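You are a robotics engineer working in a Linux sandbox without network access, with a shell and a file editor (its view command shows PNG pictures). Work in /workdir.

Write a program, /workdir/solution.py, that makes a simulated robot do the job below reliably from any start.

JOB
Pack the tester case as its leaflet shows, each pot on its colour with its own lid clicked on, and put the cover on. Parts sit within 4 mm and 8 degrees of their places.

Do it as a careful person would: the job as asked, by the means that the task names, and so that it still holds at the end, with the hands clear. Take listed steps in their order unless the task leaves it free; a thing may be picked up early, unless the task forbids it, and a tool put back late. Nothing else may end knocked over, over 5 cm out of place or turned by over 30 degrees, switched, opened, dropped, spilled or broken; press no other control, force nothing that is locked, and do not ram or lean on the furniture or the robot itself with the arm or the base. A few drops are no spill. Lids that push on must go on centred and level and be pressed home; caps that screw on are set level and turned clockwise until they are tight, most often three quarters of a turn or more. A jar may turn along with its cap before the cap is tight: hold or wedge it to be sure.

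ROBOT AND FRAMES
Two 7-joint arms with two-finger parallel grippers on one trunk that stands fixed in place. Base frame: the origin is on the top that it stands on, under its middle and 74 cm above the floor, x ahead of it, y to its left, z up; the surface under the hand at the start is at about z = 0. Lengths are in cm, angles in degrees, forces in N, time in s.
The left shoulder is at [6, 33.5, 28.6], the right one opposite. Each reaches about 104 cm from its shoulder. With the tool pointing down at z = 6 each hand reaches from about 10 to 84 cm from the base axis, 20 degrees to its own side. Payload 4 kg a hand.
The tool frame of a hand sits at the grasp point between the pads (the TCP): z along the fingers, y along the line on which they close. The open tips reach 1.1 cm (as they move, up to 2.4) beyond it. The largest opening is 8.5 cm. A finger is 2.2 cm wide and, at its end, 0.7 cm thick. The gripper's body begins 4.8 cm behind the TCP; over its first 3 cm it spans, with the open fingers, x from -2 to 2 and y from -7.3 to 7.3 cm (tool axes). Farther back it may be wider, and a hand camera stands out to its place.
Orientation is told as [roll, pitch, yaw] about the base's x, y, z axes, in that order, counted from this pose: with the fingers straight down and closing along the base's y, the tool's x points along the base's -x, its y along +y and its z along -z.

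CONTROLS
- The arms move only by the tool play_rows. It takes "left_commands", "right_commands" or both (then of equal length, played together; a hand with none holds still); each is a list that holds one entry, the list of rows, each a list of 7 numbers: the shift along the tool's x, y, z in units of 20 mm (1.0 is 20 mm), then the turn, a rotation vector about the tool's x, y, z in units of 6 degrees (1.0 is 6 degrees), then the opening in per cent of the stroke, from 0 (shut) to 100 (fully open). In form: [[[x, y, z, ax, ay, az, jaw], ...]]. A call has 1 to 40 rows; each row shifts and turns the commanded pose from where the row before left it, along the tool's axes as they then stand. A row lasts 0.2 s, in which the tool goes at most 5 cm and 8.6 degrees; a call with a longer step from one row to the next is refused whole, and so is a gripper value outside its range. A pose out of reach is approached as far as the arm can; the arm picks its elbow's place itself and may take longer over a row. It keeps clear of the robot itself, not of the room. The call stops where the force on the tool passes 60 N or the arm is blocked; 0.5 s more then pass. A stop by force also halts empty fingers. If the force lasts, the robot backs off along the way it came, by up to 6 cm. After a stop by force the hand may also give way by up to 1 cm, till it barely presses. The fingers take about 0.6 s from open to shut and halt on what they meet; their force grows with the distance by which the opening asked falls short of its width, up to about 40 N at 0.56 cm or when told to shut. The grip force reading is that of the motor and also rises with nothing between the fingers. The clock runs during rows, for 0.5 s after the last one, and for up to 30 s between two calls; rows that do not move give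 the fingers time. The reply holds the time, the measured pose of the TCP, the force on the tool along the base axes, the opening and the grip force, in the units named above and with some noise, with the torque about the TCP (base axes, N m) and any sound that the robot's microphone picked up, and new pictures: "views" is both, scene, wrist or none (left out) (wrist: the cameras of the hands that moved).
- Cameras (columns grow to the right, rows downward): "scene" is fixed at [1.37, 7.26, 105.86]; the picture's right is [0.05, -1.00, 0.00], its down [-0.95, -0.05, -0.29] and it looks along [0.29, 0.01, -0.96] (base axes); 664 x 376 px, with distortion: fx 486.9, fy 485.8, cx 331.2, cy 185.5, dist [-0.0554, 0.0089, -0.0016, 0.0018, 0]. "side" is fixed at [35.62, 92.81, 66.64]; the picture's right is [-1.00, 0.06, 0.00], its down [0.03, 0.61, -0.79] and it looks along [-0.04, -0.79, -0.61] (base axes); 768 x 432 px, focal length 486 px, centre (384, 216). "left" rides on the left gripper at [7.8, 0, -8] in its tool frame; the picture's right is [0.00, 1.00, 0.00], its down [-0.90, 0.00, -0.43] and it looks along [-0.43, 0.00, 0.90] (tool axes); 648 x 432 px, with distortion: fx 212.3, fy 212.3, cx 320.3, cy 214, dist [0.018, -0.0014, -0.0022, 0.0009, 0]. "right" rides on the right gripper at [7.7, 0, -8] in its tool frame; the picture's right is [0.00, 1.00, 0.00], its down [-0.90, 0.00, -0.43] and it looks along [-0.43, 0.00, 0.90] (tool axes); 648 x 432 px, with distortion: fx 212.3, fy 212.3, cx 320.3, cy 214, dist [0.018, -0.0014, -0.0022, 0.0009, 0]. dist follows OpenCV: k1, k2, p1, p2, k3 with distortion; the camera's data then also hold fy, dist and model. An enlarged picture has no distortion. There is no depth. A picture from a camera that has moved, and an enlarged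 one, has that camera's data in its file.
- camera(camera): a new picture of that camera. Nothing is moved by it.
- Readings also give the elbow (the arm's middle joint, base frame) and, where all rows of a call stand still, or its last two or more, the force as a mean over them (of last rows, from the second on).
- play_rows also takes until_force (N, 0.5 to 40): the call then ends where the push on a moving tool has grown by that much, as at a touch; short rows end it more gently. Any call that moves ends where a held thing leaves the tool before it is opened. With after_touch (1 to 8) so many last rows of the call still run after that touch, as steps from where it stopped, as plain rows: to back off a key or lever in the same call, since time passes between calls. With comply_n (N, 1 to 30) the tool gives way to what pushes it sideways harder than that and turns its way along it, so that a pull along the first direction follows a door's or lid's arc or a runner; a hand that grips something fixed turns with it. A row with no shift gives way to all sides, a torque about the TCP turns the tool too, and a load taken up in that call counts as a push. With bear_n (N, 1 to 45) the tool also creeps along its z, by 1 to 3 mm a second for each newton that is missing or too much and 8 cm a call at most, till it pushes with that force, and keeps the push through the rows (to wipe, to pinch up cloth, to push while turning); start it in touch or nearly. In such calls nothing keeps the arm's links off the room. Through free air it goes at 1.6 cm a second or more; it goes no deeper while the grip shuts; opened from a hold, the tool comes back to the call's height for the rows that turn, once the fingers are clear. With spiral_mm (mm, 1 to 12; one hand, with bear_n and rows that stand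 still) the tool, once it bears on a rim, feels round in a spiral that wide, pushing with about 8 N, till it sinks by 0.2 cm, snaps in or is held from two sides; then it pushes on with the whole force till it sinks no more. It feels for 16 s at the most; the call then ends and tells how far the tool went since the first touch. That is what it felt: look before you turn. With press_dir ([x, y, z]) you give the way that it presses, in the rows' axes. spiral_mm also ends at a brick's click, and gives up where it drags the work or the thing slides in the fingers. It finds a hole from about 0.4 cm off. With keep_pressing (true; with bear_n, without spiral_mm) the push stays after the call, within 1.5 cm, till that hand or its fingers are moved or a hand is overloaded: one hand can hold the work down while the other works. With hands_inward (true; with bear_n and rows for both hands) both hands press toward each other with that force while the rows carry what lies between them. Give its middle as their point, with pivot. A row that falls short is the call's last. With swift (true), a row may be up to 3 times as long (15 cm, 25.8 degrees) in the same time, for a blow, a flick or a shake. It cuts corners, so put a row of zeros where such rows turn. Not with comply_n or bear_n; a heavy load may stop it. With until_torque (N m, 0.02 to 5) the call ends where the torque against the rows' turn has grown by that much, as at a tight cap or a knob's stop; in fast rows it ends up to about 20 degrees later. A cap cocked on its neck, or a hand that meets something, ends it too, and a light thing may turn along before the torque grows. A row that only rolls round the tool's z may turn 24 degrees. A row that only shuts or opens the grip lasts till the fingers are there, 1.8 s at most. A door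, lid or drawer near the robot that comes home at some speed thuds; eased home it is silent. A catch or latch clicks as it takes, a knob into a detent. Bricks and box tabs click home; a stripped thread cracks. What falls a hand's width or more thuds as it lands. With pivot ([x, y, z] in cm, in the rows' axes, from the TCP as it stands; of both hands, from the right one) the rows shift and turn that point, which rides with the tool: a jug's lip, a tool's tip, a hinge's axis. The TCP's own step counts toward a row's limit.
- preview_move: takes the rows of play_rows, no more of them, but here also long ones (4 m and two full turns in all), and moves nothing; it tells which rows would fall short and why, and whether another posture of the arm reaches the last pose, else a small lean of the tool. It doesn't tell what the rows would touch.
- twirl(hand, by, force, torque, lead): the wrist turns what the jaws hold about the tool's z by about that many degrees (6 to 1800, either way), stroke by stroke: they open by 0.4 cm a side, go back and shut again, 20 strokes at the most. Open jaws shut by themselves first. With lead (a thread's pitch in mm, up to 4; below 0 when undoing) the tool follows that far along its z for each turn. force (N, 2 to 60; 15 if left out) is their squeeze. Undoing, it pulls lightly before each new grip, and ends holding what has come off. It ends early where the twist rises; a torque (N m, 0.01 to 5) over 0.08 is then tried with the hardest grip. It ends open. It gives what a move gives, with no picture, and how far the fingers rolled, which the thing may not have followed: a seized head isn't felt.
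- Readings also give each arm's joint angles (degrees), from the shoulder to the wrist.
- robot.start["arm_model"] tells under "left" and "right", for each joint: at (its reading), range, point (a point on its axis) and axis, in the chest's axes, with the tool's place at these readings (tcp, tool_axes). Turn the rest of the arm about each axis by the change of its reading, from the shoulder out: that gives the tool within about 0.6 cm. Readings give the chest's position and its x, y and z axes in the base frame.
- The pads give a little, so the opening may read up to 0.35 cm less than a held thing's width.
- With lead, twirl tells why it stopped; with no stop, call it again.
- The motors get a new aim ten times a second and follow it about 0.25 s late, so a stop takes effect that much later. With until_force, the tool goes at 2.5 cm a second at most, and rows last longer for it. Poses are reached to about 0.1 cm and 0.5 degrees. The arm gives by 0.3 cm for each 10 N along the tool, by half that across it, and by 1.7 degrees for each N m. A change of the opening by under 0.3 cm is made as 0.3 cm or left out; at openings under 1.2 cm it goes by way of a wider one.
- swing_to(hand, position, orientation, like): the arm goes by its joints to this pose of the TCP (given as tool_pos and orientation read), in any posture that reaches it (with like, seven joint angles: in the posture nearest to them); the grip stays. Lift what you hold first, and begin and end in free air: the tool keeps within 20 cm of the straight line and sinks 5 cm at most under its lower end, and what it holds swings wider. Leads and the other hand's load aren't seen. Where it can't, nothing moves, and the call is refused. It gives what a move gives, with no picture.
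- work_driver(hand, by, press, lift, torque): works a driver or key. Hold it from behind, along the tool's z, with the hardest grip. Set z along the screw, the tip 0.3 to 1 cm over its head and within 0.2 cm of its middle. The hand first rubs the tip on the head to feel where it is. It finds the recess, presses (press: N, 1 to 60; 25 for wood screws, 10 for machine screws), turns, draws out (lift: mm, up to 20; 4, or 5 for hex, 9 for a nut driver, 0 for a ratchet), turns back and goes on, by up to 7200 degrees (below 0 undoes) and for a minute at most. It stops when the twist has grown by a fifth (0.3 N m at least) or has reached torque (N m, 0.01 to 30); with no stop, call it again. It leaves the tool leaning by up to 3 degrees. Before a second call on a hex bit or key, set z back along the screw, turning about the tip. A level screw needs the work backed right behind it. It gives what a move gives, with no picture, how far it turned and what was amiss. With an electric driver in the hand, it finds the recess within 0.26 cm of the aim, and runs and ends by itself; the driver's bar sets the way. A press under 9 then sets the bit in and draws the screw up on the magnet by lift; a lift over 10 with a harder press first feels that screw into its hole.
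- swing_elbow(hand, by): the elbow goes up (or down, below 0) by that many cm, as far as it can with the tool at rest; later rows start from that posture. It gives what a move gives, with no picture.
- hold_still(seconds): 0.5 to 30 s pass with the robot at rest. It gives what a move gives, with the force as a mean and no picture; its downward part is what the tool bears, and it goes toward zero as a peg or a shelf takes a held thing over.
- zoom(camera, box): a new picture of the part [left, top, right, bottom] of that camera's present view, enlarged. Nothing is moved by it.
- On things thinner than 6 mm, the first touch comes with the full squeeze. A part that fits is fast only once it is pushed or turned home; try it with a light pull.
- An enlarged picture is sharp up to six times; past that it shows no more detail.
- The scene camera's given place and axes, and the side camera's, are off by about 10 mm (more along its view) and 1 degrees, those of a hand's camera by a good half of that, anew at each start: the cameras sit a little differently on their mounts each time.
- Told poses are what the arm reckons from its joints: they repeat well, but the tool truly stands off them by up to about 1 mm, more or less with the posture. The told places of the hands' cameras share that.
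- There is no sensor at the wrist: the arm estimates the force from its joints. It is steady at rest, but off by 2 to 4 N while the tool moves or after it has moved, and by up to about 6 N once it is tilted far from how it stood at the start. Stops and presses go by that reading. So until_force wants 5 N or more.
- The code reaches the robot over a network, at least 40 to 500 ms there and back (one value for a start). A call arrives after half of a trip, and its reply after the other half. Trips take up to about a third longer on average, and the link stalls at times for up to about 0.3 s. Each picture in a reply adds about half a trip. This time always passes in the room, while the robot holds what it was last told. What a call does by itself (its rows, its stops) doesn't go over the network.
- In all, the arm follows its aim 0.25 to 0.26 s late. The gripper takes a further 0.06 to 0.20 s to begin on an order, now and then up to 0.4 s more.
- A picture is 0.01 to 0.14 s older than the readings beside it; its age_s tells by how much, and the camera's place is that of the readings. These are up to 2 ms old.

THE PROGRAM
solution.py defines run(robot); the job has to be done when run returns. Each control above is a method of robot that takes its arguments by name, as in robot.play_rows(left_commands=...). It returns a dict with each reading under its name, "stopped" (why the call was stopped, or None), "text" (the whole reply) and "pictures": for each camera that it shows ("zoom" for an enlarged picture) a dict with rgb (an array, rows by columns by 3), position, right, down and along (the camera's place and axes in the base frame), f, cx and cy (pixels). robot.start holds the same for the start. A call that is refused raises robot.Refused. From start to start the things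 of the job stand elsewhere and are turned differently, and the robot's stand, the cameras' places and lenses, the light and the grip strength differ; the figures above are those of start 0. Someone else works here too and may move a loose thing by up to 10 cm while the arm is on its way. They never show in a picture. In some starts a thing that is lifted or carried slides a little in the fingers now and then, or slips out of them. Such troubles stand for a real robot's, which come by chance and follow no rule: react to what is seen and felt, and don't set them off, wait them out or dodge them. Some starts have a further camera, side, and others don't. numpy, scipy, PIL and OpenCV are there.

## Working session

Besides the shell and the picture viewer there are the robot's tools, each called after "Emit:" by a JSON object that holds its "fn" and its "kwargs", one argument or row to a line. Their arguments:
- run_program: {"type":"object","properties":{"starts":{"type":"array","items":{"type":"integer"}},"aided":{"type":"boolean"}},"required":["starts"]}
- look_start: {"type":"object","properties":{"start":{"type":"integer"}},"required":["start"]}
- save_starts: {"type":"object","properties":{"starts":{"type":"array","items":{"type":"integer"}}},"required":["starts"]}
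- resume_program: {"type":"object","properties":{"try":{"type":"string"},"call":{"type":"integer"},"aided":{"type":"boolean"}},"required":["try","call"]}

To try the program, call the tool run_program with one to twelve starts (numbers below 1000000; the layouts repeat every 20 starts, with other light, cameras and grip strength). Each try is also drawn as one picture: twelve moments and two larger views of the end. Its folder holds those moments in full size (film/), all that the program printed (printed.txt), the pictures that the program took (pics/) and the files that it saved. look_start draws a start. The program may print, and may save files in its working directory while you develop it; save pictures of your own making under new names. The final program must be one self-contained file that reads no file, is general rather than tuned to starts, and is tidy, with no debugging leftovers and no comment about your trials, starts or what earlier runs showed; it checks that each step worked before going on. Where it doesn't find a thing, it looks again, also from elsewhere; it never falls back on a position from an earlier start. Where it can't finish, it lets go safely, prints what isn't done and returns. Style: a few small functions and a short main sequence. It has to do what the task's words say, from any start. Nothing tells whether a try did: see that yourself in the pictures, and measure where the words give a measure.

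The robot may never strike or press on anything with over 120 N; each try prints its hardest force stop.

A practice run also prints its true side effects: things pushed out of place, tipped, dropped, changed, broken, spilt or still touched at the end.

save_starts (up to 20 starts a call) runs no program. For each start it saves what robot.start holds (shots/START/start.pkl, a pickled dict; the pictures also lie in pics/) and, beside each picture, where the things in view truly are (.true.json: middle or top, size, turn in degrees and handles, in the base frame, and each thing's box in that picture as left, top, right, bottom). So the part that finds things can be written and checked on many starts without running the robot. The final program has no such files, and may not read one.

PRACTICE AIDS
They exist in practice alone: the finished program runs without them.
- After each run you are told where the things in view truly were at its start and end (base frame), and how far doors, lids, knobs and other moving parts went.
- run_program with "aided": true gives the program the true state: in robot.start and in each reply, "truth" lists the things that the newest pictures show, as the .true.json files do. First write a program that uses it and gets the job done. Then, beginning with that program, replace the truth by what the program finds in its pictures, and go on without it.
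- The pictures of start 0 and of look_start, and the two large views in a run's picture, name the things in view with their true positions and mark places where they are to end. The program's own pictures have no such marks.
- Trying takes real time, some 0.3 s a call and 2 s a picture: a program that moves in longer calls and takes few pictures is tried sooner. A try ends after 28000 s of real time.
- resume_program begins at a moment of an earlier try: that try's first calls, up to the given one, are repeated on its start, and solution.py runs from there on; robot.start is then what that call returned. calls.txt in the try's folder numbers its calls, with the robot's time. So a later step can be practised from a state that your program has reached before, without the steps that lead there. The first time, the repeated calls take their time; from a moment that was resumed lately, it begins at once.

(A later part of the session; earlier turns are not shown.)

```bash
cd /workdir && cat src/g_handling.py
```

```text
# ---------------------------------------------------------------- picking and placing

CARRY = 7.8
TRIES = 12
SMALL_TURN = 10  # in larger turns along a straight line the elbow may stray
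BACK = frame([0, 0, -3])


@functools.cache
def hand_points(*gaps):
    return spread_points([solid for gap in gaps for solid in finger_solids(gap)] + PALM)


def above(tool):
    return raised(tool @ BACK, 6)


def awkwardness(bench, part, tools, least, opening=None, skip=()):
    """For each arm and each tool pose at the part: a cost, infinite where the hand does not fit or reach."""
    costs, lean = np.full((2, len(tools)), np.inf), 180 - tilt(tools)
    usable, opening = np.flatnonzero(lean < 65), part.width if opening is None else opening
    gaps = bench.clearance(tools[usable], hand_points(opening, opening + .5), [part, *skip])
    usable, gaps = usable[gaps.min(0) > least], gaps[:, gaps.min(0) > least]
    crowding = 3 * (np.exp(-gaps[:2] / .08).sum(0) + np.exp(-gaps[2:] / .35).sum(0))
    for arm, row in zip(bench.arms, costs if len(usable) else ()):
        angles, slack = bench.postures(arm, above(tools[usable]))
        angles, reached = arm.solve(tools[usable], angles, 4)
        slack = np.minimum(slack, bench.slack(arm, angles)) - 99 * ~reached
        stretch = norm(tools[usable, :3, 3] - arm.places[1], axis=1) / 30
        row[usable] = np.where(slack > 0, lean[usable] / 25 + crowding + stretch + 2 * np.exp(-slack / 1.5), np.inf)
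        for goal in arm.setbacks:
            distance, angle = apart(goal, tools)
            row += 3 * (distance < 12) * (angle < 20)
    return costs


def plan(bench, part, goals, whim):
    """The arm, the tool pose for the pick, and the part's pose at the goal; None if no grip serves both ends."""
    picks, places = products(part.pose @ part.symmetries, part.grips), products(goals, part.grips)
    taking, putting = awkwardness(bench, part, picks, .08), awkwardness(bench, part, places, .05)
    putting += norm(((places @ bench.arms[0].camera_in_hand) - bench.case.pose)[:, :2, 3], axis=1) / 12
    for arm, row in zip(bench.arms, taking):
        distance, angle = apart(arm.pose, above(picks))
        row += np.minimum(distance / 10 + angle / 40, 2.5) + angle / 400 if arm is bench.busy else 3.8
    taking, putting = [(costs + whim * RANDOM.random(costs.shape)).reshape(2, -1, len(part.grips)) for costs in (taking, putting)]
    total = taking.min(1) + putting.min(1) + part.grip_costs + whim * RANDOM.random((2, len(part.grips)))
    side, grip = np.unravel_index(total.argmin(), total.shape)
    if np.isfinite(total.min()):
        symmetry, goal = part.symmetries[taking[side, :, grip].argmin()], goals[putting[side, :, grip].argmin()]
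        return bench.arms[side], part.pose @ symmetry @ part.grips[grip], goal @ inv(symmetry)


def halfway_over(bench, part, upright):
    """Poses on the way from upside down to these: a round part lies on its side, a long one leans past its tipping point."""
    if part.large:
        room = bench.clearance(raised(upright, 1), part.shape.corners, [part]).min(0)
        turned = settled(bench, part, products(upright[room > .9], frame([[4, 0, 0], [-4, 0, 0]], [[0, 75, 0], [0, -75, 0]])))
    else:
        turned = settled(bench, part, upright @ about('y', -90))
        turned = turned[np.isfinite(awkwardness(bench, part, turned @ part.grips[6], .2)).any(0)]
    if len(turned):
        yield products(turned, part.symmetries)


def free_spots(bench, part):
    """Sets of like poses for the part on near places of the board with room round them: upright, halfway over, upside down."""
    grid = box(np.arange(-12, 11, 2), np.arange(-34, 35, 2), (0,))
    poses = settled(bench, part, frame(carry(bench.board.pose, grid), [0, 0, np.copysign(90, part.pose[1, 0])]))
    room = bench.clearance(poses, part.shape.corners * (1.2, 1.2, 1), [part, bench.board, bench.fixed[0]]).min(0)
    merit, spots = 2 * room + 30 * (room > 1) + 9 * (ground(bench, poses[:, :3, 3]) == BOARD_TOP) - apart(part.pose, poses)[0] / 25, []
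    for _ in range(7):
        spots.append(poses[merit.argmax()])
        merit -= 5 * (apart(spots[-1], poses)[0] < 9)
    for spot in spots[:3]:
        yield spot @ part.symmetries
    for spot in spots if len(part.rests) > 1 else ():
        yield from halfway_over(bench, part, frame(spot[:3, 3]) @ YAWS)
    yield spots[part.tries % len(spots)] @ about('x', 180) @ part.symmetries


def feel(arm, path, force=8, step=1.5, opening=None):
    """Moves gently along the path till the hand touches something. Returns how far from its end that was."""
    corners = [arm.aim, *path]
    arm.play(np.concatenate([line(*leg, step) for leg in zip(corners, corners[1:])]), opening, until_force=force)
    return apart(arm.pose, path[-1])[0]


def bear(arm, path, **options):
    """Moves along the path with a light push downward."""
    arm.play(path, bear_n=8, press_dir=(-arm.aim[2, :3]).tolist(), **options)


def pick(bench, part, goals, whim):
    """Takes hold of the part in a way that suits one of the goals. Returns the arm and that goal, or None."""
    for visit in range(4):
        move = plan(bench, part, goals, whim * (visit == 0))
        if move is None:
            return None
        arm, tool, goal = move
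        distance, angle = apart(arm.pose, above(tool))
        if visit and arm is bench.busy and distance < 5 and angle < 50:
            break
        bench.use(arm)
        bench.travel(arm, above(tool), opening=part.width + 3)
        part.forget()
        look(bench, [arm.view(around(part.last[:3, 3], part.shape.radius + 5))])
        if part.pose is None:
            look(bench, [arm.view()])
        if part.pose is None:
            raise Trouble('it is no longer there')
    else:
        raise Trouble('it does not stay in its place')
    openings = part.width + np.array([1.4, .9, .5])
    gaps = np.array([bench.clearance(tool[None], hand_points(opening), [part]).min() for opening in openings])
    if angle > SMALL_TURN:
        bench.travel(arm, above(tool))
    bench.move(arm, [above(tool)], openings[np.argmax(gaps >= min(.2, gaps[-1] - .03))])
    if feel(arm, [tool @ BACK, tool]) > .35:
        raise Trouble('the fingers met something')
    if arm.reply['stopped']:
        arm.play([raised(arm.pose, .25)])
    arm.play([arm.aim], 0)
    if not arm.holds(part) or arm.gap > part.width + .5:
        part.forget()
        raise Trouble('the fingers did not close on it')
    part.pass_to(arm)
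    return arm, goal


def sight(bench, arm, part, views):
    """Measures how the part sits in the fingers."""
    if not arm.holds(part):
        raise Trouble('it has slipped out')
    turn = 14 / part.shape.radius
    slides = np.kron(np.eye(2), arm.pose[:3, :3].T) * np.c_[[.35, .05, .3, turn * (part.width > 2) / 2 + .3, turn, .5]]
    hint = search(part.shape, part.pose[None], views[-1:], slides * 1.5)
    support = best_fit(part, views, bench.things(), slides, .35, tries=16, hint=hint, enough=.92)
    part.held_fit = support, *agreement(part, views, bench.things())  # DEBUG
    if max(sureness(bench, part, views, support), support) < SURE:
        raise Trouble('it cannot be made out in the fingers')


def place(bench, arm, part, base, goal):
    """Sets the held part down at the goal, which is given relative to the case or the board."""
    def tool(height):
        return raised(base.pose @ goal @ inv(part.offset), height)

    def proud():
        return (arm.pose - tool(0))[2, 3]

    def measure(reach):
        views = [arm.view(), arm.view(carry(part.pose, part.shape.corners[abs(part.shape.corners).max(1) < 6.5] * 1.4))]
        sight(bench, arm, part, views)
        if base is bench.case and not bench.track_case(views, reach):
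            raise Trouble('the case is not to be seen')

    high, enough = CARRY - carry(base.pose @ goal, part.shape.corners)[:, 2].min(), .65 * min(part.depth, .85)
    for _ in range(3):
        load = np.vstack([hand_points(part.width), carry(part.offset, part.shape.corners)])
        bench.travel(arm, tool(high), load=load, floor=CARRY)
        measure(.5)
        if np.less(apart(arm.pose, tool(high)), (3, SMALL_TURN)).all():
            break
    for trial in range(4):
        if bench.clearance(tool(0)[None], hand_points(part.width + .3)).min() < -.1:
            raise Trouble('the fingers have no room there')
        if feel(arm, [tool(proud()), tool(part.depth + .8)]) > .5:
            raise Trouble('something is in the way')
        measure(.6 if trial else .3)
        aside = frame(RANDOM.normal(0, .06 * trial, 3) * (1, 1, 0) + JOG(trial, base is bench.case))
        feel(arm, [aside @ tool(part.depth + .6), aside @ tool(-.4)], 6, .2)
        if not arm.holds(part):
            raise Trouble('it has slipped out')
        if proud() > enough or base is bench.case and part.slotted:
            log('   spiral from', round(proud(), 2), arm.pose[:3, 3])
            bear(arm, [arm.aim] * 2, spiral_mm=4)
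            if base is bench.case and proud() < enough:
                base.pose = frame((arm.pose - tool(0))[:3, 3] * (1, 1, 0)) @ base.pose
        log('   proud', round(proud(), 2), 'hold', P6(part.offset), np.round(part.held_fit, 2), 'case', P6(bench.case.pose), np.round(bench.case_fit, 2))
        if proud() < enough:
            return
        bench.move(arm, [raised(arm.pose, part.depth + .8 - proud())])
    raise Trouble('it does not go in')


def let_go(bench, arm):
    """Opens the fingers a little and draws the hand back."""
    for part in bench.held_by(arm):
        part.pass_to(None)
    arm.play([arm.aim], max(arm.opening, arm.gap + .5))
    if arm.pose[2, 3] < 14:
        arm.play([arm.pose @ BACK, above(arm.pose)], rest=1)


def press_home(bench, arm, lid):
    """Presses on the middle of a lid with shut fingers. Tells whether it clicked or is as low as a shut lid."""
    top = (bench.case.pose @ lid.seat)[:3, 3] + (0, 0, .6)
    tools = frame(top) @ about('z', np.arange(0, 360, 15)) @ DOWN @ frame([0, 0, -tip_reach(0)])
    hover = bench.best_pose(arm, raised(tools, 5), apart(arm.pose, tools)[1] / 20)
    bench.move(arm, [hover], 0)
    feel(arm, [raised(hover, -3.8), *line(raised(hover, -3.8), raised(hover, -5.3), .25)], 6)
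    touch = arm.pose[2, 3] - tools[0, 2, 3]
    if touch < .6:
        arm.play([arm.aim], rest=5, bear_n=30)
    proud = arm.pose[2, 3] - tools[0, 2, 3]
    log('   pressed', round(touch, 2), round(proud, 2), arm.snaps)
    arm.play([raised(hover, 2)], rest=1)
    return arm.snaps > 0 or abs(proud) < .12


def seat_errors(bench, part):
    """How far the part is from its seat, and the angle to each of its like poses there."""
    seat = bench.case.pose @ part.seat
    x, y, z = (part.pose - seat)[:3, 3]
    return norm([x, y, max(z - .1, 0)]), apart(seat @ part.symmetries, part.pose)[1]


def is_seated(bench, part):
    distance, angles = seat_errors(bench, part)
    rise = part.corners()[:, 2].max() - carry(bench.case.pose @ part.seat, part.shape.corners)[:, 2].max()
    return distance < .3 + .15 * part.clicks and rise < .37 + .3 * part.clicks and angles.min() < (9 if len(angles) > 2 else 5)


def check(bench, part, views):
    """Measures where a part lies that has been put in; it is lost if it is not there."""
    support = best_fit(part, views, bench.things(), np.diag([.2, .2, .2, *[8 / part.shape.radius] * 3]), .4)
    sure = sureness(bench, part, views, support)
    log('   check', part.name, round(sure, 2), round(support, 2), P6(inv(bench.case.pose) @ part.pose), part.seat[:3, 3], np.round(bench.case_fit, 2))
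    if max(sure, support) < SURE:
        part.forget()


def set_aside(bench, part, whim):
    """Puts the part on a free spot of the board. Tells whether it could be taken."""
    for goals in free_spots(bench, part):
        held = pick(bench, part, goals, whim)
        if held:
            place(bench, held[0], part, bench.board, inv(bench.board.pose) @ held[1])
            let_go(bench, held[0])
            return True
    return False


def drag(bench, part):
    """Draws a part toward free room under the tips of the shut fingers."""
    ways, body = cylinder(1, (0,)), np.vstack([part.corners(), carry(part.pose, part.shape.dots)])
    crowding = sum(np.exp(-bench.clearance(frame(ways * far + (0, 0, .3)), body, [part])).sum(0) for far in (1, 3))
    column = part.pose[:3, 3] + np.outer(np.arange(0, 7, .1), (0, 0, 1))
    turns = products(about('z', np.arange(0, 360, 30)), about('y', [0, -20, 20, -35, 35]))
    on_top = frame(column[np.argmax(part.distance(column) > 0)]) @ turns @ DOWN @ frame([0, 0, -tip_reach(0)])
    for way in ways[np.argsort(crowding + RANDOM.random(len(ways)) / 8)[:6]]:
        tools = frame(way * part.width / 6) @ on_top
        costs = awkwardness(bench, part, tools, 0, 0) + awkwardness(bench, part, frame(3 * way) @ tools, 0, 0)
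        if np.isfinite(costs.min()):
            side, choice = np.unravel_index(costs.argmin(), costs.shape)
            arm, tool = bench.arms[side], tools[choice]
            bench.use(arm)
            bench.travel(arm, above(tool), opening=0)
            feel(arm, [raised(tool, 1), *line(raised(tool, 1), raised(tool, -1.2), .3)], 6)
            bear(arm, line(arm.aim, frame(3 * way) @ arm.aim, .5))
            return bench.move(arm, [raised(arm.pose, 8)])
    raise Trouble('the fingers cannot get at it')


def make_room(bench, part, whim):
    """Helps a part that no grip can bring into its seat: moves it to a free spot, or what hems it in, or drags it out."""
    if set_aside(bench, part, whim) or part.pose is None:
        return
    lids = [lid for lid in bench.held_by(bench.case) if lid.clicks]
    gaps = {other: other.distance(part.corners()).min() for other in bench.known()
            if other is not part and all(apart(lid.pose, other.pose)[0] > 2 for lid in lids)}
    alone = awkwardness(bench, part, products(part.pose @ part.symmetries, part.grips), .08, skip=gaps)
    hemmed_in = (False, np.isfinite(alone.min()), True)[part.tries % 3]
    for other in sorted(gaps, key=lambda other: (other.holder is bench.case, gaps[other])) if hemmed_in else ():
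        loose = other.holder is None
        if gaps[other] < (7 if loose else 2.5) and other.pose is not None and set_aside(bench, other, whim):
            if loose or part.pose is None or set_aside(bench, part, whim):
                return
    if part.pose is not None:
        drag(bench, part)


def put_in(bench, part, whim):
    """One try at bringing the part into its seat, or at making that possible."""
    if is_seated(bench, part):
        arm = bench.arms[0] if bench.busy is None else bench.busy
        bench.aim(arm, part.pose[:3, 3], 20)
    else:
        on_edge = part.clicks and tilt(part.pose) > 50
        held = None if on_edge else pick(bench, part, bench.case.pose @ part.seat @ part.symmetries, whim)
        if held is None:
            if whim:
                make_room(bench, part, whim)
            return part.forget()
        arm, goal = held
        arm.snaps = 0
        place(bench, arm, part, bench.case, inv(bench.case.pose) @ goal)
        let_go(bench, arm)
    if not (part.clicks and press_home(bench, arm, part)):
        views = [arm.view(around(part.pose[:3, 3], part.shape.radius + 7))]
        bench.track_case(views, .6)
        check(bench, part, views)
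        if part.clicks or part.pose is None or not is_seated(bench, part):
            return
    part.holder, part.offset = bench.case, part.seat @ part.symmetries[seat_errors(bench, part)[1].argmin()]


def put_down(bench, arm, part):
    """Sets a held part on a free spot or, if none can be reached, on what is under it."""
    for goals in free_spots(bench, part):
        costs = awkwardness(bench, part, goals @ inv(part.offset), 0)[bench.arms.index(arm)]
        if np.isfinite(costs.min()) and arm.holds(part):
            with contextlib.suppress(Trouble):
                return place(bench, arm, part, bench.board, inv(bench.board.pose) @ goals[costs.argmin()])
    if arm.holds(part):
        feel(arm, [raised(arm.pose, -part.corners()[:, 2].min())])


def recover(bench):
    """Empties the hand after a trouble, and sees whether the case is still in its place."""
    arm = bench.busy
    for part in bench.held_by(arm) if arm else ():
        put_down(bench, arm, part)
        part.forget()
    if arm:
        let_go(bench, arm)
    view_case(bench, 32)


def pack(bench, parts):
    """Keeps trying with the first of these parts that is not in its seat. Tells whether they all get in."""
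    while waiting := [part for part in parts if part.holder is not bench.case]:
        part = waiting[0]
        if part.tries == TRIES:
            return False
        try:
            log('PART', part.name, part.tries, P6(part.pose))
            TAG[0] = part.name
            part.doubt = max(1.05 - .05 * part.tries, SURE)
            locate(bench, part, (180, 180, 110, 250)[part.tries % 4])
            put_in(bench, part, min(part.tries, 2))
        except Trouble as trouble:
            print(f'{part.name}: {trouble}')
            log('TROUBLE', trouble)
            recover(bench)
            part.forget()
        part.tries += 1
    return True


def inspect(bench):
    """Looks once more at what is packed. What has left its seat is to be packed again."""
    views = view_case(bench, 25)
    for part in bench.held_by(bench.case)[len(COLOURS):] if views else ():
        part.pass_to(None)
        check(bench, part, views)
        if part.pose is not None and is_seated(bench, part):
            part.pass_to(bench.case)


def run(robot):
    bench = Bench(robot)
    *contents, cover = bench.parts
    contents = [part for part in contents if not any(word in part.name for word in SKIP)]  # DEBUG
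    try:
        get_bearings(bench)
        if pack(bench, contents):
            inspect(bench)
            pack(bench, [*contents, cover])
        bench.use(None)
    except Trouble as trouble:
        print(trouble)
    left = [part.name for part in bench.parts if part.holder is not bench.case]
    print('Not done: ' + ', '.join(left) if left else 'The case is packed and covered.')
```

```bash
cd /workdir && cat src/a_geometry.py src/b_models.py
```

```text
"""Packs the tester case in the order of its leaflet and puts the cover on.

Every thing is a small painted 3-D model that is fitted to the pictures of the hand cameras.
Lengths are in cm and angles in degrees; poses are 4 x 4 matrices, singly or in stacks.
"""
import contextlib
import copy
import functools
import itertools

import cv2
import numpy as np
from numpy.linalg import inv, norm
from scipy.optimize import least_squares
from scipy.spatial import ConvexHull
from scipy.spatial.transform import Rotation

RANDOM = np.random.default_rng(0)


class Trouble(Exception):
    """A step did not work."""


# ---------------------------------------------------------------- poses

def frame(shift=(0, 0, 0), turn=(0, 0, 0)):
    """The pose with this shift and rotation vector."""
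    shift, turn = np.broadcast_arrays(np.asarray(shift, float), np.radians(turn))
    pose = np.zeros(shift.shape[:-1] + (4, 4))
    pose[..., :3, :3] = Rotation.from_rotvec(turn.reshape(-1, 3)).as_matrix().reshape(turn.shape + (3,))
    pose[..., :3, 3], pose[..., 3, 3] = shift, 1
    return pose


def from_axes(axes, position):
    return np.vstack([np.column_stack([*axes, position]), [0, 0, 0, 1]])


def turn_of(pose):
    return np.degrees(Rotation.from_matrix(pose[..., :3, :3]).as_rotvec())


def about(axis, angles):
    return frame(turn=np.multiply.outer(angles, np.eye(3)['xyz'.index(axis)]))


def products(first, second):
    """Every pose of one stack times every pose of another."""
    return (first.reshape(-1, 1, 4, 4) @ second.reshape(1, -1, 4, 4)).reshape(-1, 4, 4)


def nudge(pose, change):
    """The pose shifted, and turned on the spot, in the axes of the base."""
    moved = frame(turn=change[..., 3:]) @ pose
    moved[..., :3, 3] = pose[..., :3, 3] + change[..., :3]
    return moved


def raised(pose, height):
    return frame([0, 0, height]) @ pose


def carry(pose, points):
    return points @ pose[..., :3, :3].swapaxes(-1, -2) + pose[..., None, :3, 3]


def tilt(pose):
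    return np.degrees(np.arccos(np.clip(pose[..., 2, 2], -1, 1)))


def apart(first, second):
    """The distance and the angle between two poses."""
    return norm((first - second)[..., :3, 3], axis=-1), norm(turn_of(inv(first) @ second), axis=-1)


def between(start, end):
    """The change that nudges one pose into another."""
    return np.r_[end[:3, 3] - start[:3, 3], turn_of(end @ inv(start))]


def line(start, end, step=4.8, turn=8.3):
    """Poses after start that lead straight to end."""
    change = between(start, end)
    count = int(max(norm(change[:3]) / step, norm(change[3:]) / turn)) + 1
    return nudge(start, np.outer(np.arange(1, count + 1) / count, change))


DOWN = about('y', 180)


# ---------------------------------------------------------------- models

COLOURS = ('red', 'orange', 'yellow', 'green', 'blue', 'purple')
PAINTS = {  # ranges of hue, saturation and brightness after white balance
    'red': ((-14, 17), (.3, 2), (.1, 2)), 'orange': ((15, 35), (.57, 2), (.2, 2)),
    'yellow': ((36, 64), (.45, 2), (.2, 2)), 'green': ((62, 145), (.2, 2), (.1, 2)),
    'teal': ((135, 198), (.22, 2), (.1, 2)), 'blue': ((203, 250), (.15, 2), (.1, 2)),
    'purple': ((252, 335), (.15, 2), (.1, 2)), 'wood': ((24, 44), (.34, .66), (.25, 2)),
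    'cream': ((33, 66), (.14, .42), (.35, 2)), 'white': ((-200, 200), (-1, .4), (.3, 2)),
    'dark': ((-200, 200), (-1, 2), (-1, .55)), 'pale': ((-200, 200), (-1, .32), (-1, 2)),
    'gold': ((37, 66), (.32, 2), (.2, 2)), 'paper': ((-200, 200), (-1, .32), (.3, 3)),
    'bright': ((-200, 200), (-1, .32), (.8, 3))}
VOTES = {'white': (-1, .25), 'pale': (-1, .25), 'cream': (-1, .5), 'paper': (-1, .5), 'bright': (0, 1)}  # if not -1 to 1
WOOD_RGB, HAND_TINT = np.array([.725, .58, .392]), np.array([1.08, 1, .92])
BOARD_TOP, FLOOR, FOAM_TOP = .9, 1.9, 3.3
WELLS = [(x, y) for x in (6.8, 1.4) for y in (8.2, 2.8, -2.6)]
ROLLER_WELLS = [(6.8, -8.3), (1.4, -8.3)]
SLOTS = [(-3.63, 0, 1.6, 6.1, 2.5), (-7.73, 5.5, .88, 4.85, 3), (-7.73, -5.5, .88, 4.85, 3)]


def box(x, y, z):
    return np.array(list(itertools.product(x, y, z)), float)


def cylinder(radius, z, at=(0, 0)):
    rim = complex(*at) + radius * np.exp(2j * np.pi * np.arange(16) / 16)
    return np.array([(p.real, p.imag, height) for p in rim for height in z])


def planes(corners):
    return np.unique(ConvexHull(corners).equations.round(4), axis=0)


def loft(profile, core=(0, 0), at=(0, 0)):
    """A skin round a core rectangle, from rows of radius, height and the paint that follows."""
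    rim = np.exp(2j * np.pi * (np.arange(40) + .5) / 40)
    corner = np.sign(rim.real) * core[0] + 1j * np.sign(rim.imag) * core[1]
    rings = np.array([complex(*at) + radius * rim + corner * (radius > 0) for radius, *_ in profile])
    heights = np.array([[row[1]] * len(rim) for row in profile])
    return np.stack([rings.real, rings.imag, heights], -1), [row[2] for row in profile[:-1]]


def block(half, z, radius, top, side, at=(0, 0)):
    """The skin of a box with rounded edges."""
    bend = [(max(radius * np.sin(a), .001), radius * (1 - np.cos(a))) for a in np.radians([0, 30, 60, 90])]
    profile = [(0, z[0], side)] + [(r, z[0] + dz, side) for r, dz in bend]
    profile += [(r, z[1] - dz, top) for r, dz in bend[::-1]] + [(0, z[1])]
    return loft(profile, np.subtract(half, radius), at)


def patch(half, z, paint, at=(0, 0)):
    """The skin of a flat painted rectangle."""
    return loft([(.02, z, 'margin'), (.01, z, paint), (0, z)], half, at)


class Shape:
    """Painted faces with sample dots, the edges between the faces, and convex solids."""

    def __init__(self, skins, solids, *keys, clear=False, bores=np.zeros((0, 3)), fine=.12):
        self.clear, self.bores = clear, bores
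        self.corners, self.solids = np.vstack(solids), [planes(solid) for solid in solids]
        self.radius = norm(self.corners, axis=1).max()
        self.spacing = .1 + self.radius / 40
        quads, paints, sides = [], [], []
        for rings, band_paints in skins:
            ahead = np.roll(rings, -1, 1)
            number = len(paints) + np.arange(rings[1:, :, 0].size).reshape(len(rings) - 1, -1)
            quads.append(np.stack([rings[:-1], ahead[:-1], ahead[1:], rings[1:]], 2).reshape(-1, 4, 3))
            paints += [face for paint in band_paints for face in np.broadcast_to(paint, rings.shape[1])]
            sides += [(face, other, 1) for face, other in zip(number[1:].flat, number[:-1].flat)]
            sides += [(face, other, 3) for face, other in zip(number.flat, np.roll(number, 1, 1).flat)]
        quads, paints = np.concatenate(quads), np.array(paints)
        normals = np.cross(quads[:, 2] - quads[:, 0], quads[:, 3] - quads[:, 1]) / 2
        areas = norm(normals, axis=1) + 1e-12
        self.normals, self.middles = normals / areas[:, None], quads.mean(1)
        self.ranges = np.array([PAINTS.get(paint, np.zeros((3, 2))) for paint in paints], float)
        self.sample_edges(quads, paints, np.array(sides), fine)
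        self.sample_faces(quads, paints, areas)
        self.marks = {key: self.dots[self.dot_paints == key].mean(0) for key in keys}

    def sample_edges(self, quads, paints, sides, fine):
        starts = quads[sides[:, 0], 0]
        runs = quads[sides[:, 0], sides[:, 2]] - starts
        counts = norm(runs, axis=1) / np.clip(norm(runs, axis=1) / 12, fine, self.spacing)
        marks = np.arange(counts.sum())
        edge = np.searchsorted(counts.cumsum()[:-1], marks, 'right')
        self.tangents = runs[edge] / norm(runs[edge], axis=1)[:, None]
        self.edges = starts[edge] + runs[edge] * (1 - (counts.cumsum()[edge] - marks) / counts[edge])[:, None]
        self.between = sides[edge, :2]
        self.border = np.not_equal(*paints[self.between].T)

    def sample_faces(self, quads, paints, areas, count=160):
        kinds = np.unique(np.char.add(paints, np.where(abs(self.normals[:, 2]) > .9, ' end', '')), return_inverse=True)[1]
        share = areas / np.bincount(kinds, areas)[kinds] ** .5 * np.isin(paints, list(PAINTS))
        ends = np.cumsum(share + 1e-12)
        face = np.searchsorted(ends, (np.arange(count) + .5) / count * ends[-1])
        u, v = RANDOM.random((2, count, 1))
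        a, b, c, d = quads[face].swapaxes(0, 1)
        self.dots = (1 - v) * (a + u * (b - a)) + v * (d + u * (c - d))
        self.dot_normals, self.dot_paints, self.dot_ranges = self.normals[face], paints[face], self.ranges[face]
        self.dot_votes = np.array([VOTES.get(paint, (-1, 1)) for paint in self.dot_paints]).T
        self.dot_areas = areas[face] / (share[face] + 1e-12) * ends[-1] / count

    def outline(self, eye):
        """Which edge samples show as a contour or a change of paint, and which of their two faces show."""
        facing = (((eye - self.middles) * self.normals).sum(1) > 0)[self.between]
        return (facing.sum(1) == 1) | (facing.all(1) & self.border), facing


def case_shape():
    hull = [loft([(.01, z, 'shell'), (0, z)], half)[0][0] for half, z in
            (((10.15, 11.95), BOARD_TOP), ((10.15, 11.95), FLOOR), ((9.5, 11.3), FOAM_TOP), ((0, 0), FOAM_TOP))]
    skins = [(np.array(hull), ['shell'] * 3), loft([(.01, FOAM_TOP, 'dark'), (0, FOAM_TOP)], (9.4, 11.2))]
    bores = np.column_stack([WELLS + ROLLER_WELLS, [1.85] * 6 + [1.55] * 2])
    for (*at, radius), paint in zip(bores, COLOURS + ('base',) * 2):
        skins.append(loft([(radius + .1, FOAM_TOP, 'dark'), (radius, FOAM_TOP, 'dark'), (radius, FLOOR)], at=at))
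        skins.append(loft([(1.6, FLOOR, 'base'), (1.5, FLOOR, paint), (0, FLOOR)], at=at))
    solids = [box((-10.15, 10.15), (-11.95, 11.95), (BOARD_TOP, FLOOR)), box((-9.5, 9.5), (-11.3, 11.3), (FLOOR, FOAM_TOP))]
    for (x, y, wide, long, gap), side in itertools.product(SLOTS, (1, -1)):
        solids.append(box((x - wide - .3, x + wide + .3), (y + side * gap, y + side * (long + .3)), (FOAM_TOP, 3.8)))
    return Shape(skins, solids, 'blue', bores=bores, fine=.5)


def pot_shape(colour):
    label = [colour] * 27 + ['pale'] * 13
    profile = [(0, -2, 'white'), (1.7, -2, 'white'), (1.8, -1.9, 'white'), (1.8, -1.6, colour), (1.8, -1.24, label),
               (1.8, .57, colour), (1.8, .96, 'white'), (1.8, 1.2, 'white'), (1.6, 1.25, 'white'), (1.47, 2, 'white'), (1.05, 2, colour), (0, 2)]
    return Shape([loft(profile)], [cylinder(1.8, (-2, 1.2)), cylinder(1.55, (-2, 2))], colour)


def lid_shape(colour):
    profile = [(1.6, -.6), (1.8, -.6), (1.9, -.5), (1.9, .5), (1.8, .6), (0, .6)]
    hollow = loft([(0, -.6, colour), (1.6, -.6, 'margin'), (1.61, -.6)])
    return Shape([loft([row + (colour,) for row in profile]), hollow], [cylinder(1.9, (-.6, .6))], colour)


def roller_shape():
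    profile = [(0, -2.5, 'dark'), (.3, -2.5, 'gold'), (.6, -2.5, 'cream'), (1.32, -2.5, 'cream'), (1.5, -2.3, 'cream'),
               (1.5, 2.3, 'cream'), (1.32, 2.5, 'cream'), (.6, 2.5, 'gold'), (.3, 2.5, 'dark'), (0, 2.5)]
    return Shape([loft(profile)], [cylinder(1.5, (-2.5, 2.5))], 'cream')


def swatch_shape():
    skins = [block((6, 1.5), (-.7, .7), .14, 'card', 'card'), loft([(.01, .7, 'white'), (0, .7)], (1, 1.3), (4.8, 0))]
    skins += [patch((.65, 1.13), .71, colour, (2.94 - 1.5 * k, 0)) for k, colour in enumerate(COLOURS)]
    skins += [loft([(.4, -.7, paint), (.7, -.7)], (5.2, .7)) for paint in ('paper', 'bright')]
    return Shape(skins, [box(np.linspace(-6, 6, 7), (-1.5, 1.5), (-.7, .7))], 'green', 'paper', 'bright')


def brush_shape():
    pieces = [(-1.91, 2.87, .61, .61, .45, 'teal'), (1.77, .81, .81, .61, .15, 'pale'), (3.68, 1.1, .76, .5, .25, 'wood')]
    return Shape([block((long, wide), (-tall, tall), radius, paint, paint, (x, 0)) for x, long, wide, tall, radius, paint in pieces],
                 [box((x - long, x, x + long), (-wide, wide), (-tall, tall)) for x, long, wide, tall, *_ in pieces], 'teal')


def cover_shape():
    skins = [block((11.75, 9.95), (-4.1, 1.8), .01, 'glass', 'glass'), block((4, .79), (1.8, 4.15), .28, 'wood', 'wood'),
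             loft([(5, 1.8, 'pale'), (2, 1.8)], (4, .8))]
    solids = [box(np.linspace(-11.75, 11.75, 9), np.linspace(-9.95, 9.95, 7), (-4.1, 1.8)), box((-4, 4), (-.8, .8), (1.8, 4.15))]
    return Shape(skins, solids, 'wood', clear=True)


def board_shape():
    skins = [block((16.5, 42.5), (0, BOARD_TOP), .01, 'top', 'shade'), loft([(4, 0, 'pale'), (.5, 0)], (16.5, 42.5)),
             loft([(3, BOARD_TOP, 'wood'), (.01, BOARD_TOP)], (13, 39))]
    return Shape(skins, [box((-16.5, 16.5), (-42.5, 42.5), (-1, BOARD_TOP))])


class Thing:
    """A shape and where it is believed to be."""

    def __init__(self, name, shape, pose=None):
        self.name, self.shape, self.pose = name, shape, pose

    def corners(self):
        return carry(self.pose, self.shape.corners)

    def distance(self, points):
        """How far the points are from the thing; below 0 inside it."""
        local = carry(inv(self.pose), points)
        return np.min([(local @ solid[:, :3].T + solid[:, 3]).max(-1) for solid in self.shape.solids], 0)

    def hides(self, eye, points, margin):
        """Which points the thing, grown by a margin, hides from the eye."""
        local, hidden = carry(inv(self.pose), np.vstack([eye, points])), np.zeros(len(points), bool)
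        if all(norm(np.cross(local[0], local[1:]), axis=1) > (self.shape.radius + 1) * norm(local[1:] - local[0], axis=1)):
            return hidden
        for solid in self.shape.solids:
            heights = local @ solid[:, :3].T + solid[:, 3] - margin
            fall = heights[0] - heights[1:] + 1e-9
            crossing = heights[0] / fall
            hidden |= np.where(fall > 0, crossing, 0).max(1) < np.where(fall < 0, crossing, 1).min(1).clip(max=1)
        eye, ends, bores = local[0], local[1:], self.shape.bores
        mouths = ends + (eye - ends) * ((FOAM_TOP - ends[:, 2:]) / (eye[2] - ends[:, 2:])).clip(min=0)
        return hidden & (norm(mouths[:, None, :2] - bores[:, :2], axis=-1) > bores[:, 2] - .05).all(1)


class Part(Thing):
    """A thing to be packed. While a hand or the case holds it, its pose follows that holder."""

    def __init__(self, name, shape, seat, depth, rests, symmetries, width, grips):
        self.seat, self.depth, self.rests, self.symmetries = seat, depth, rests, symmetries
        self.width, self.grips, self.holder, self.last = width, grips, None, None
        bites = shape.corners[:, 2].max() + carry(grips, np.array([[0, 0, tip_reach(width)]]))[:, 0, 2] * np.sign(grips[:, 2, 2])
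        self.grip_costs = apart(grips[0], grips)[0] + 12 * np.exp(-bites / .3)
        self.large, self.clicks, self.slotted = shape.radius > 4, name.endswith('lid'), depth < .6
        self.sure, self.doubt, self.tries = 0, .85, 0
        super().__init__(name, shape)

    @property
    def pose(self):
        return self.offset if self.holder is None else self.holder.pose @ self.offset

    @pose.setter
    def pose(self, pose):
        self.offset = pose if self.holder is None else inv(self.holder.pose) @ pose

    def pass_to(self, holder):
        pose, self.holder = self.pose, holder
        self.pose = pose

    def forget(self):
        if self.offset is not None:
            self.last, self.holder, self.offset = self.pose, None, None


def grips(width, depths, leans, along=(0,), turns=(0,)):
    """Tool poses that close along a part's y, lean about it, and reach down to these heights of the part."""
    poses = []
    for lowest, lean, x, turn in itertools.product(depths, leans, along, turns):
        sine = np.sin(np.radians(lean))
        corner = np.clip(1.2 * sine, -.7, .7)
        on_pad = frame([corner, 0, -tip_reach(width)])
        poses.append(frame([x, 0, lowest + 1.1 * abs(sine) - corner * sine]) @ about('z', turn) @ about('y', lean) @ DOWN @ on_pad)
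    return np.array(poses)


def leaflet():
    """The parts in the order of the leaflet."""
    spin, flat, flip = about('z', np.arange(0, 360, 15)), about('y', [0]), about('x', [0, 180])
    steep, slight = (0, -15, 15, -30, 30, -45, 45, -60, 60), (0, -12, 12, -25, 25)
    across = about('y', [-90, 90, -125, 125]) @ DOWN @ frame([0, 0, .8 - tip_reach(3.3)])
    parts = [Part(f'{colour} pot', pot_shape(colour), frame([*well, 3.9]), 1.4, about('y', [0, 90, 180]), spin, 3.6,
                  np.vstack([grips(3.6, (-.2,), steep), across])) for colour, well in zip(COLOURS, WELLS)]
    on_lid = products(flip, np.vstack([grips(3.8, (-.35, -.1), slight + (-45, 45)), grips(3.8, (-.35,), (0,), (-.6, .6))]))
    parts += [Part(f'{colour} lid', lid_shape(colour), frame([*well, 5.7]), .8, about('y', [0, 90]), spin, 3.8, on_lid)
              for colour, well in zip(COLOURS, WELLS)]
    roller, brush = roller_shape(), brush_shape()
    parts += [Part('roller', roller, frame([*well, 4.4]), 1.4, about('y', [0, 90]), products(spin, flip), 3,
                   np.vstack([grips(3, (-.1,), steep), across[:2]])) for well in ROLLER_WELLS]
    on_back = about('x', 180) @ products(about('z', [0, 180]), np.vstack([grips(3, (-.35,), (0,)), grips(3, (-.35,), (50,), (4,))]))
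    parts += [Part('swatch book', swatch_shape(), frame([*SLOTS[0][:2], 4], [0, 0, 90]), .5, about('x', [0, 180, 90, -90]), flat, 3,
                   np.vstack([grips(3, (-.35, 0), slight, (0, -1, 1), (0, 180)), on_back]))]
    parts += [Part('brush', brush, frame([*slot[:2], 3.9], [0, 0, -90]), .5, about('x', [0, 90]), flip, 1.2,
                   grips(1.2, (-.35, -.2), slight, (-.5, -1.5), (0, 180))) for slot in SLOTS[1:]]
    return parts + [Part('cover', cover_shape(), frame([0, 0, 6], [0, 0, 90]), 1.4, flat, about('z', [0, 180]), 1.6,
                         grips(1.6, (2.3,), steep[:7]))]
```

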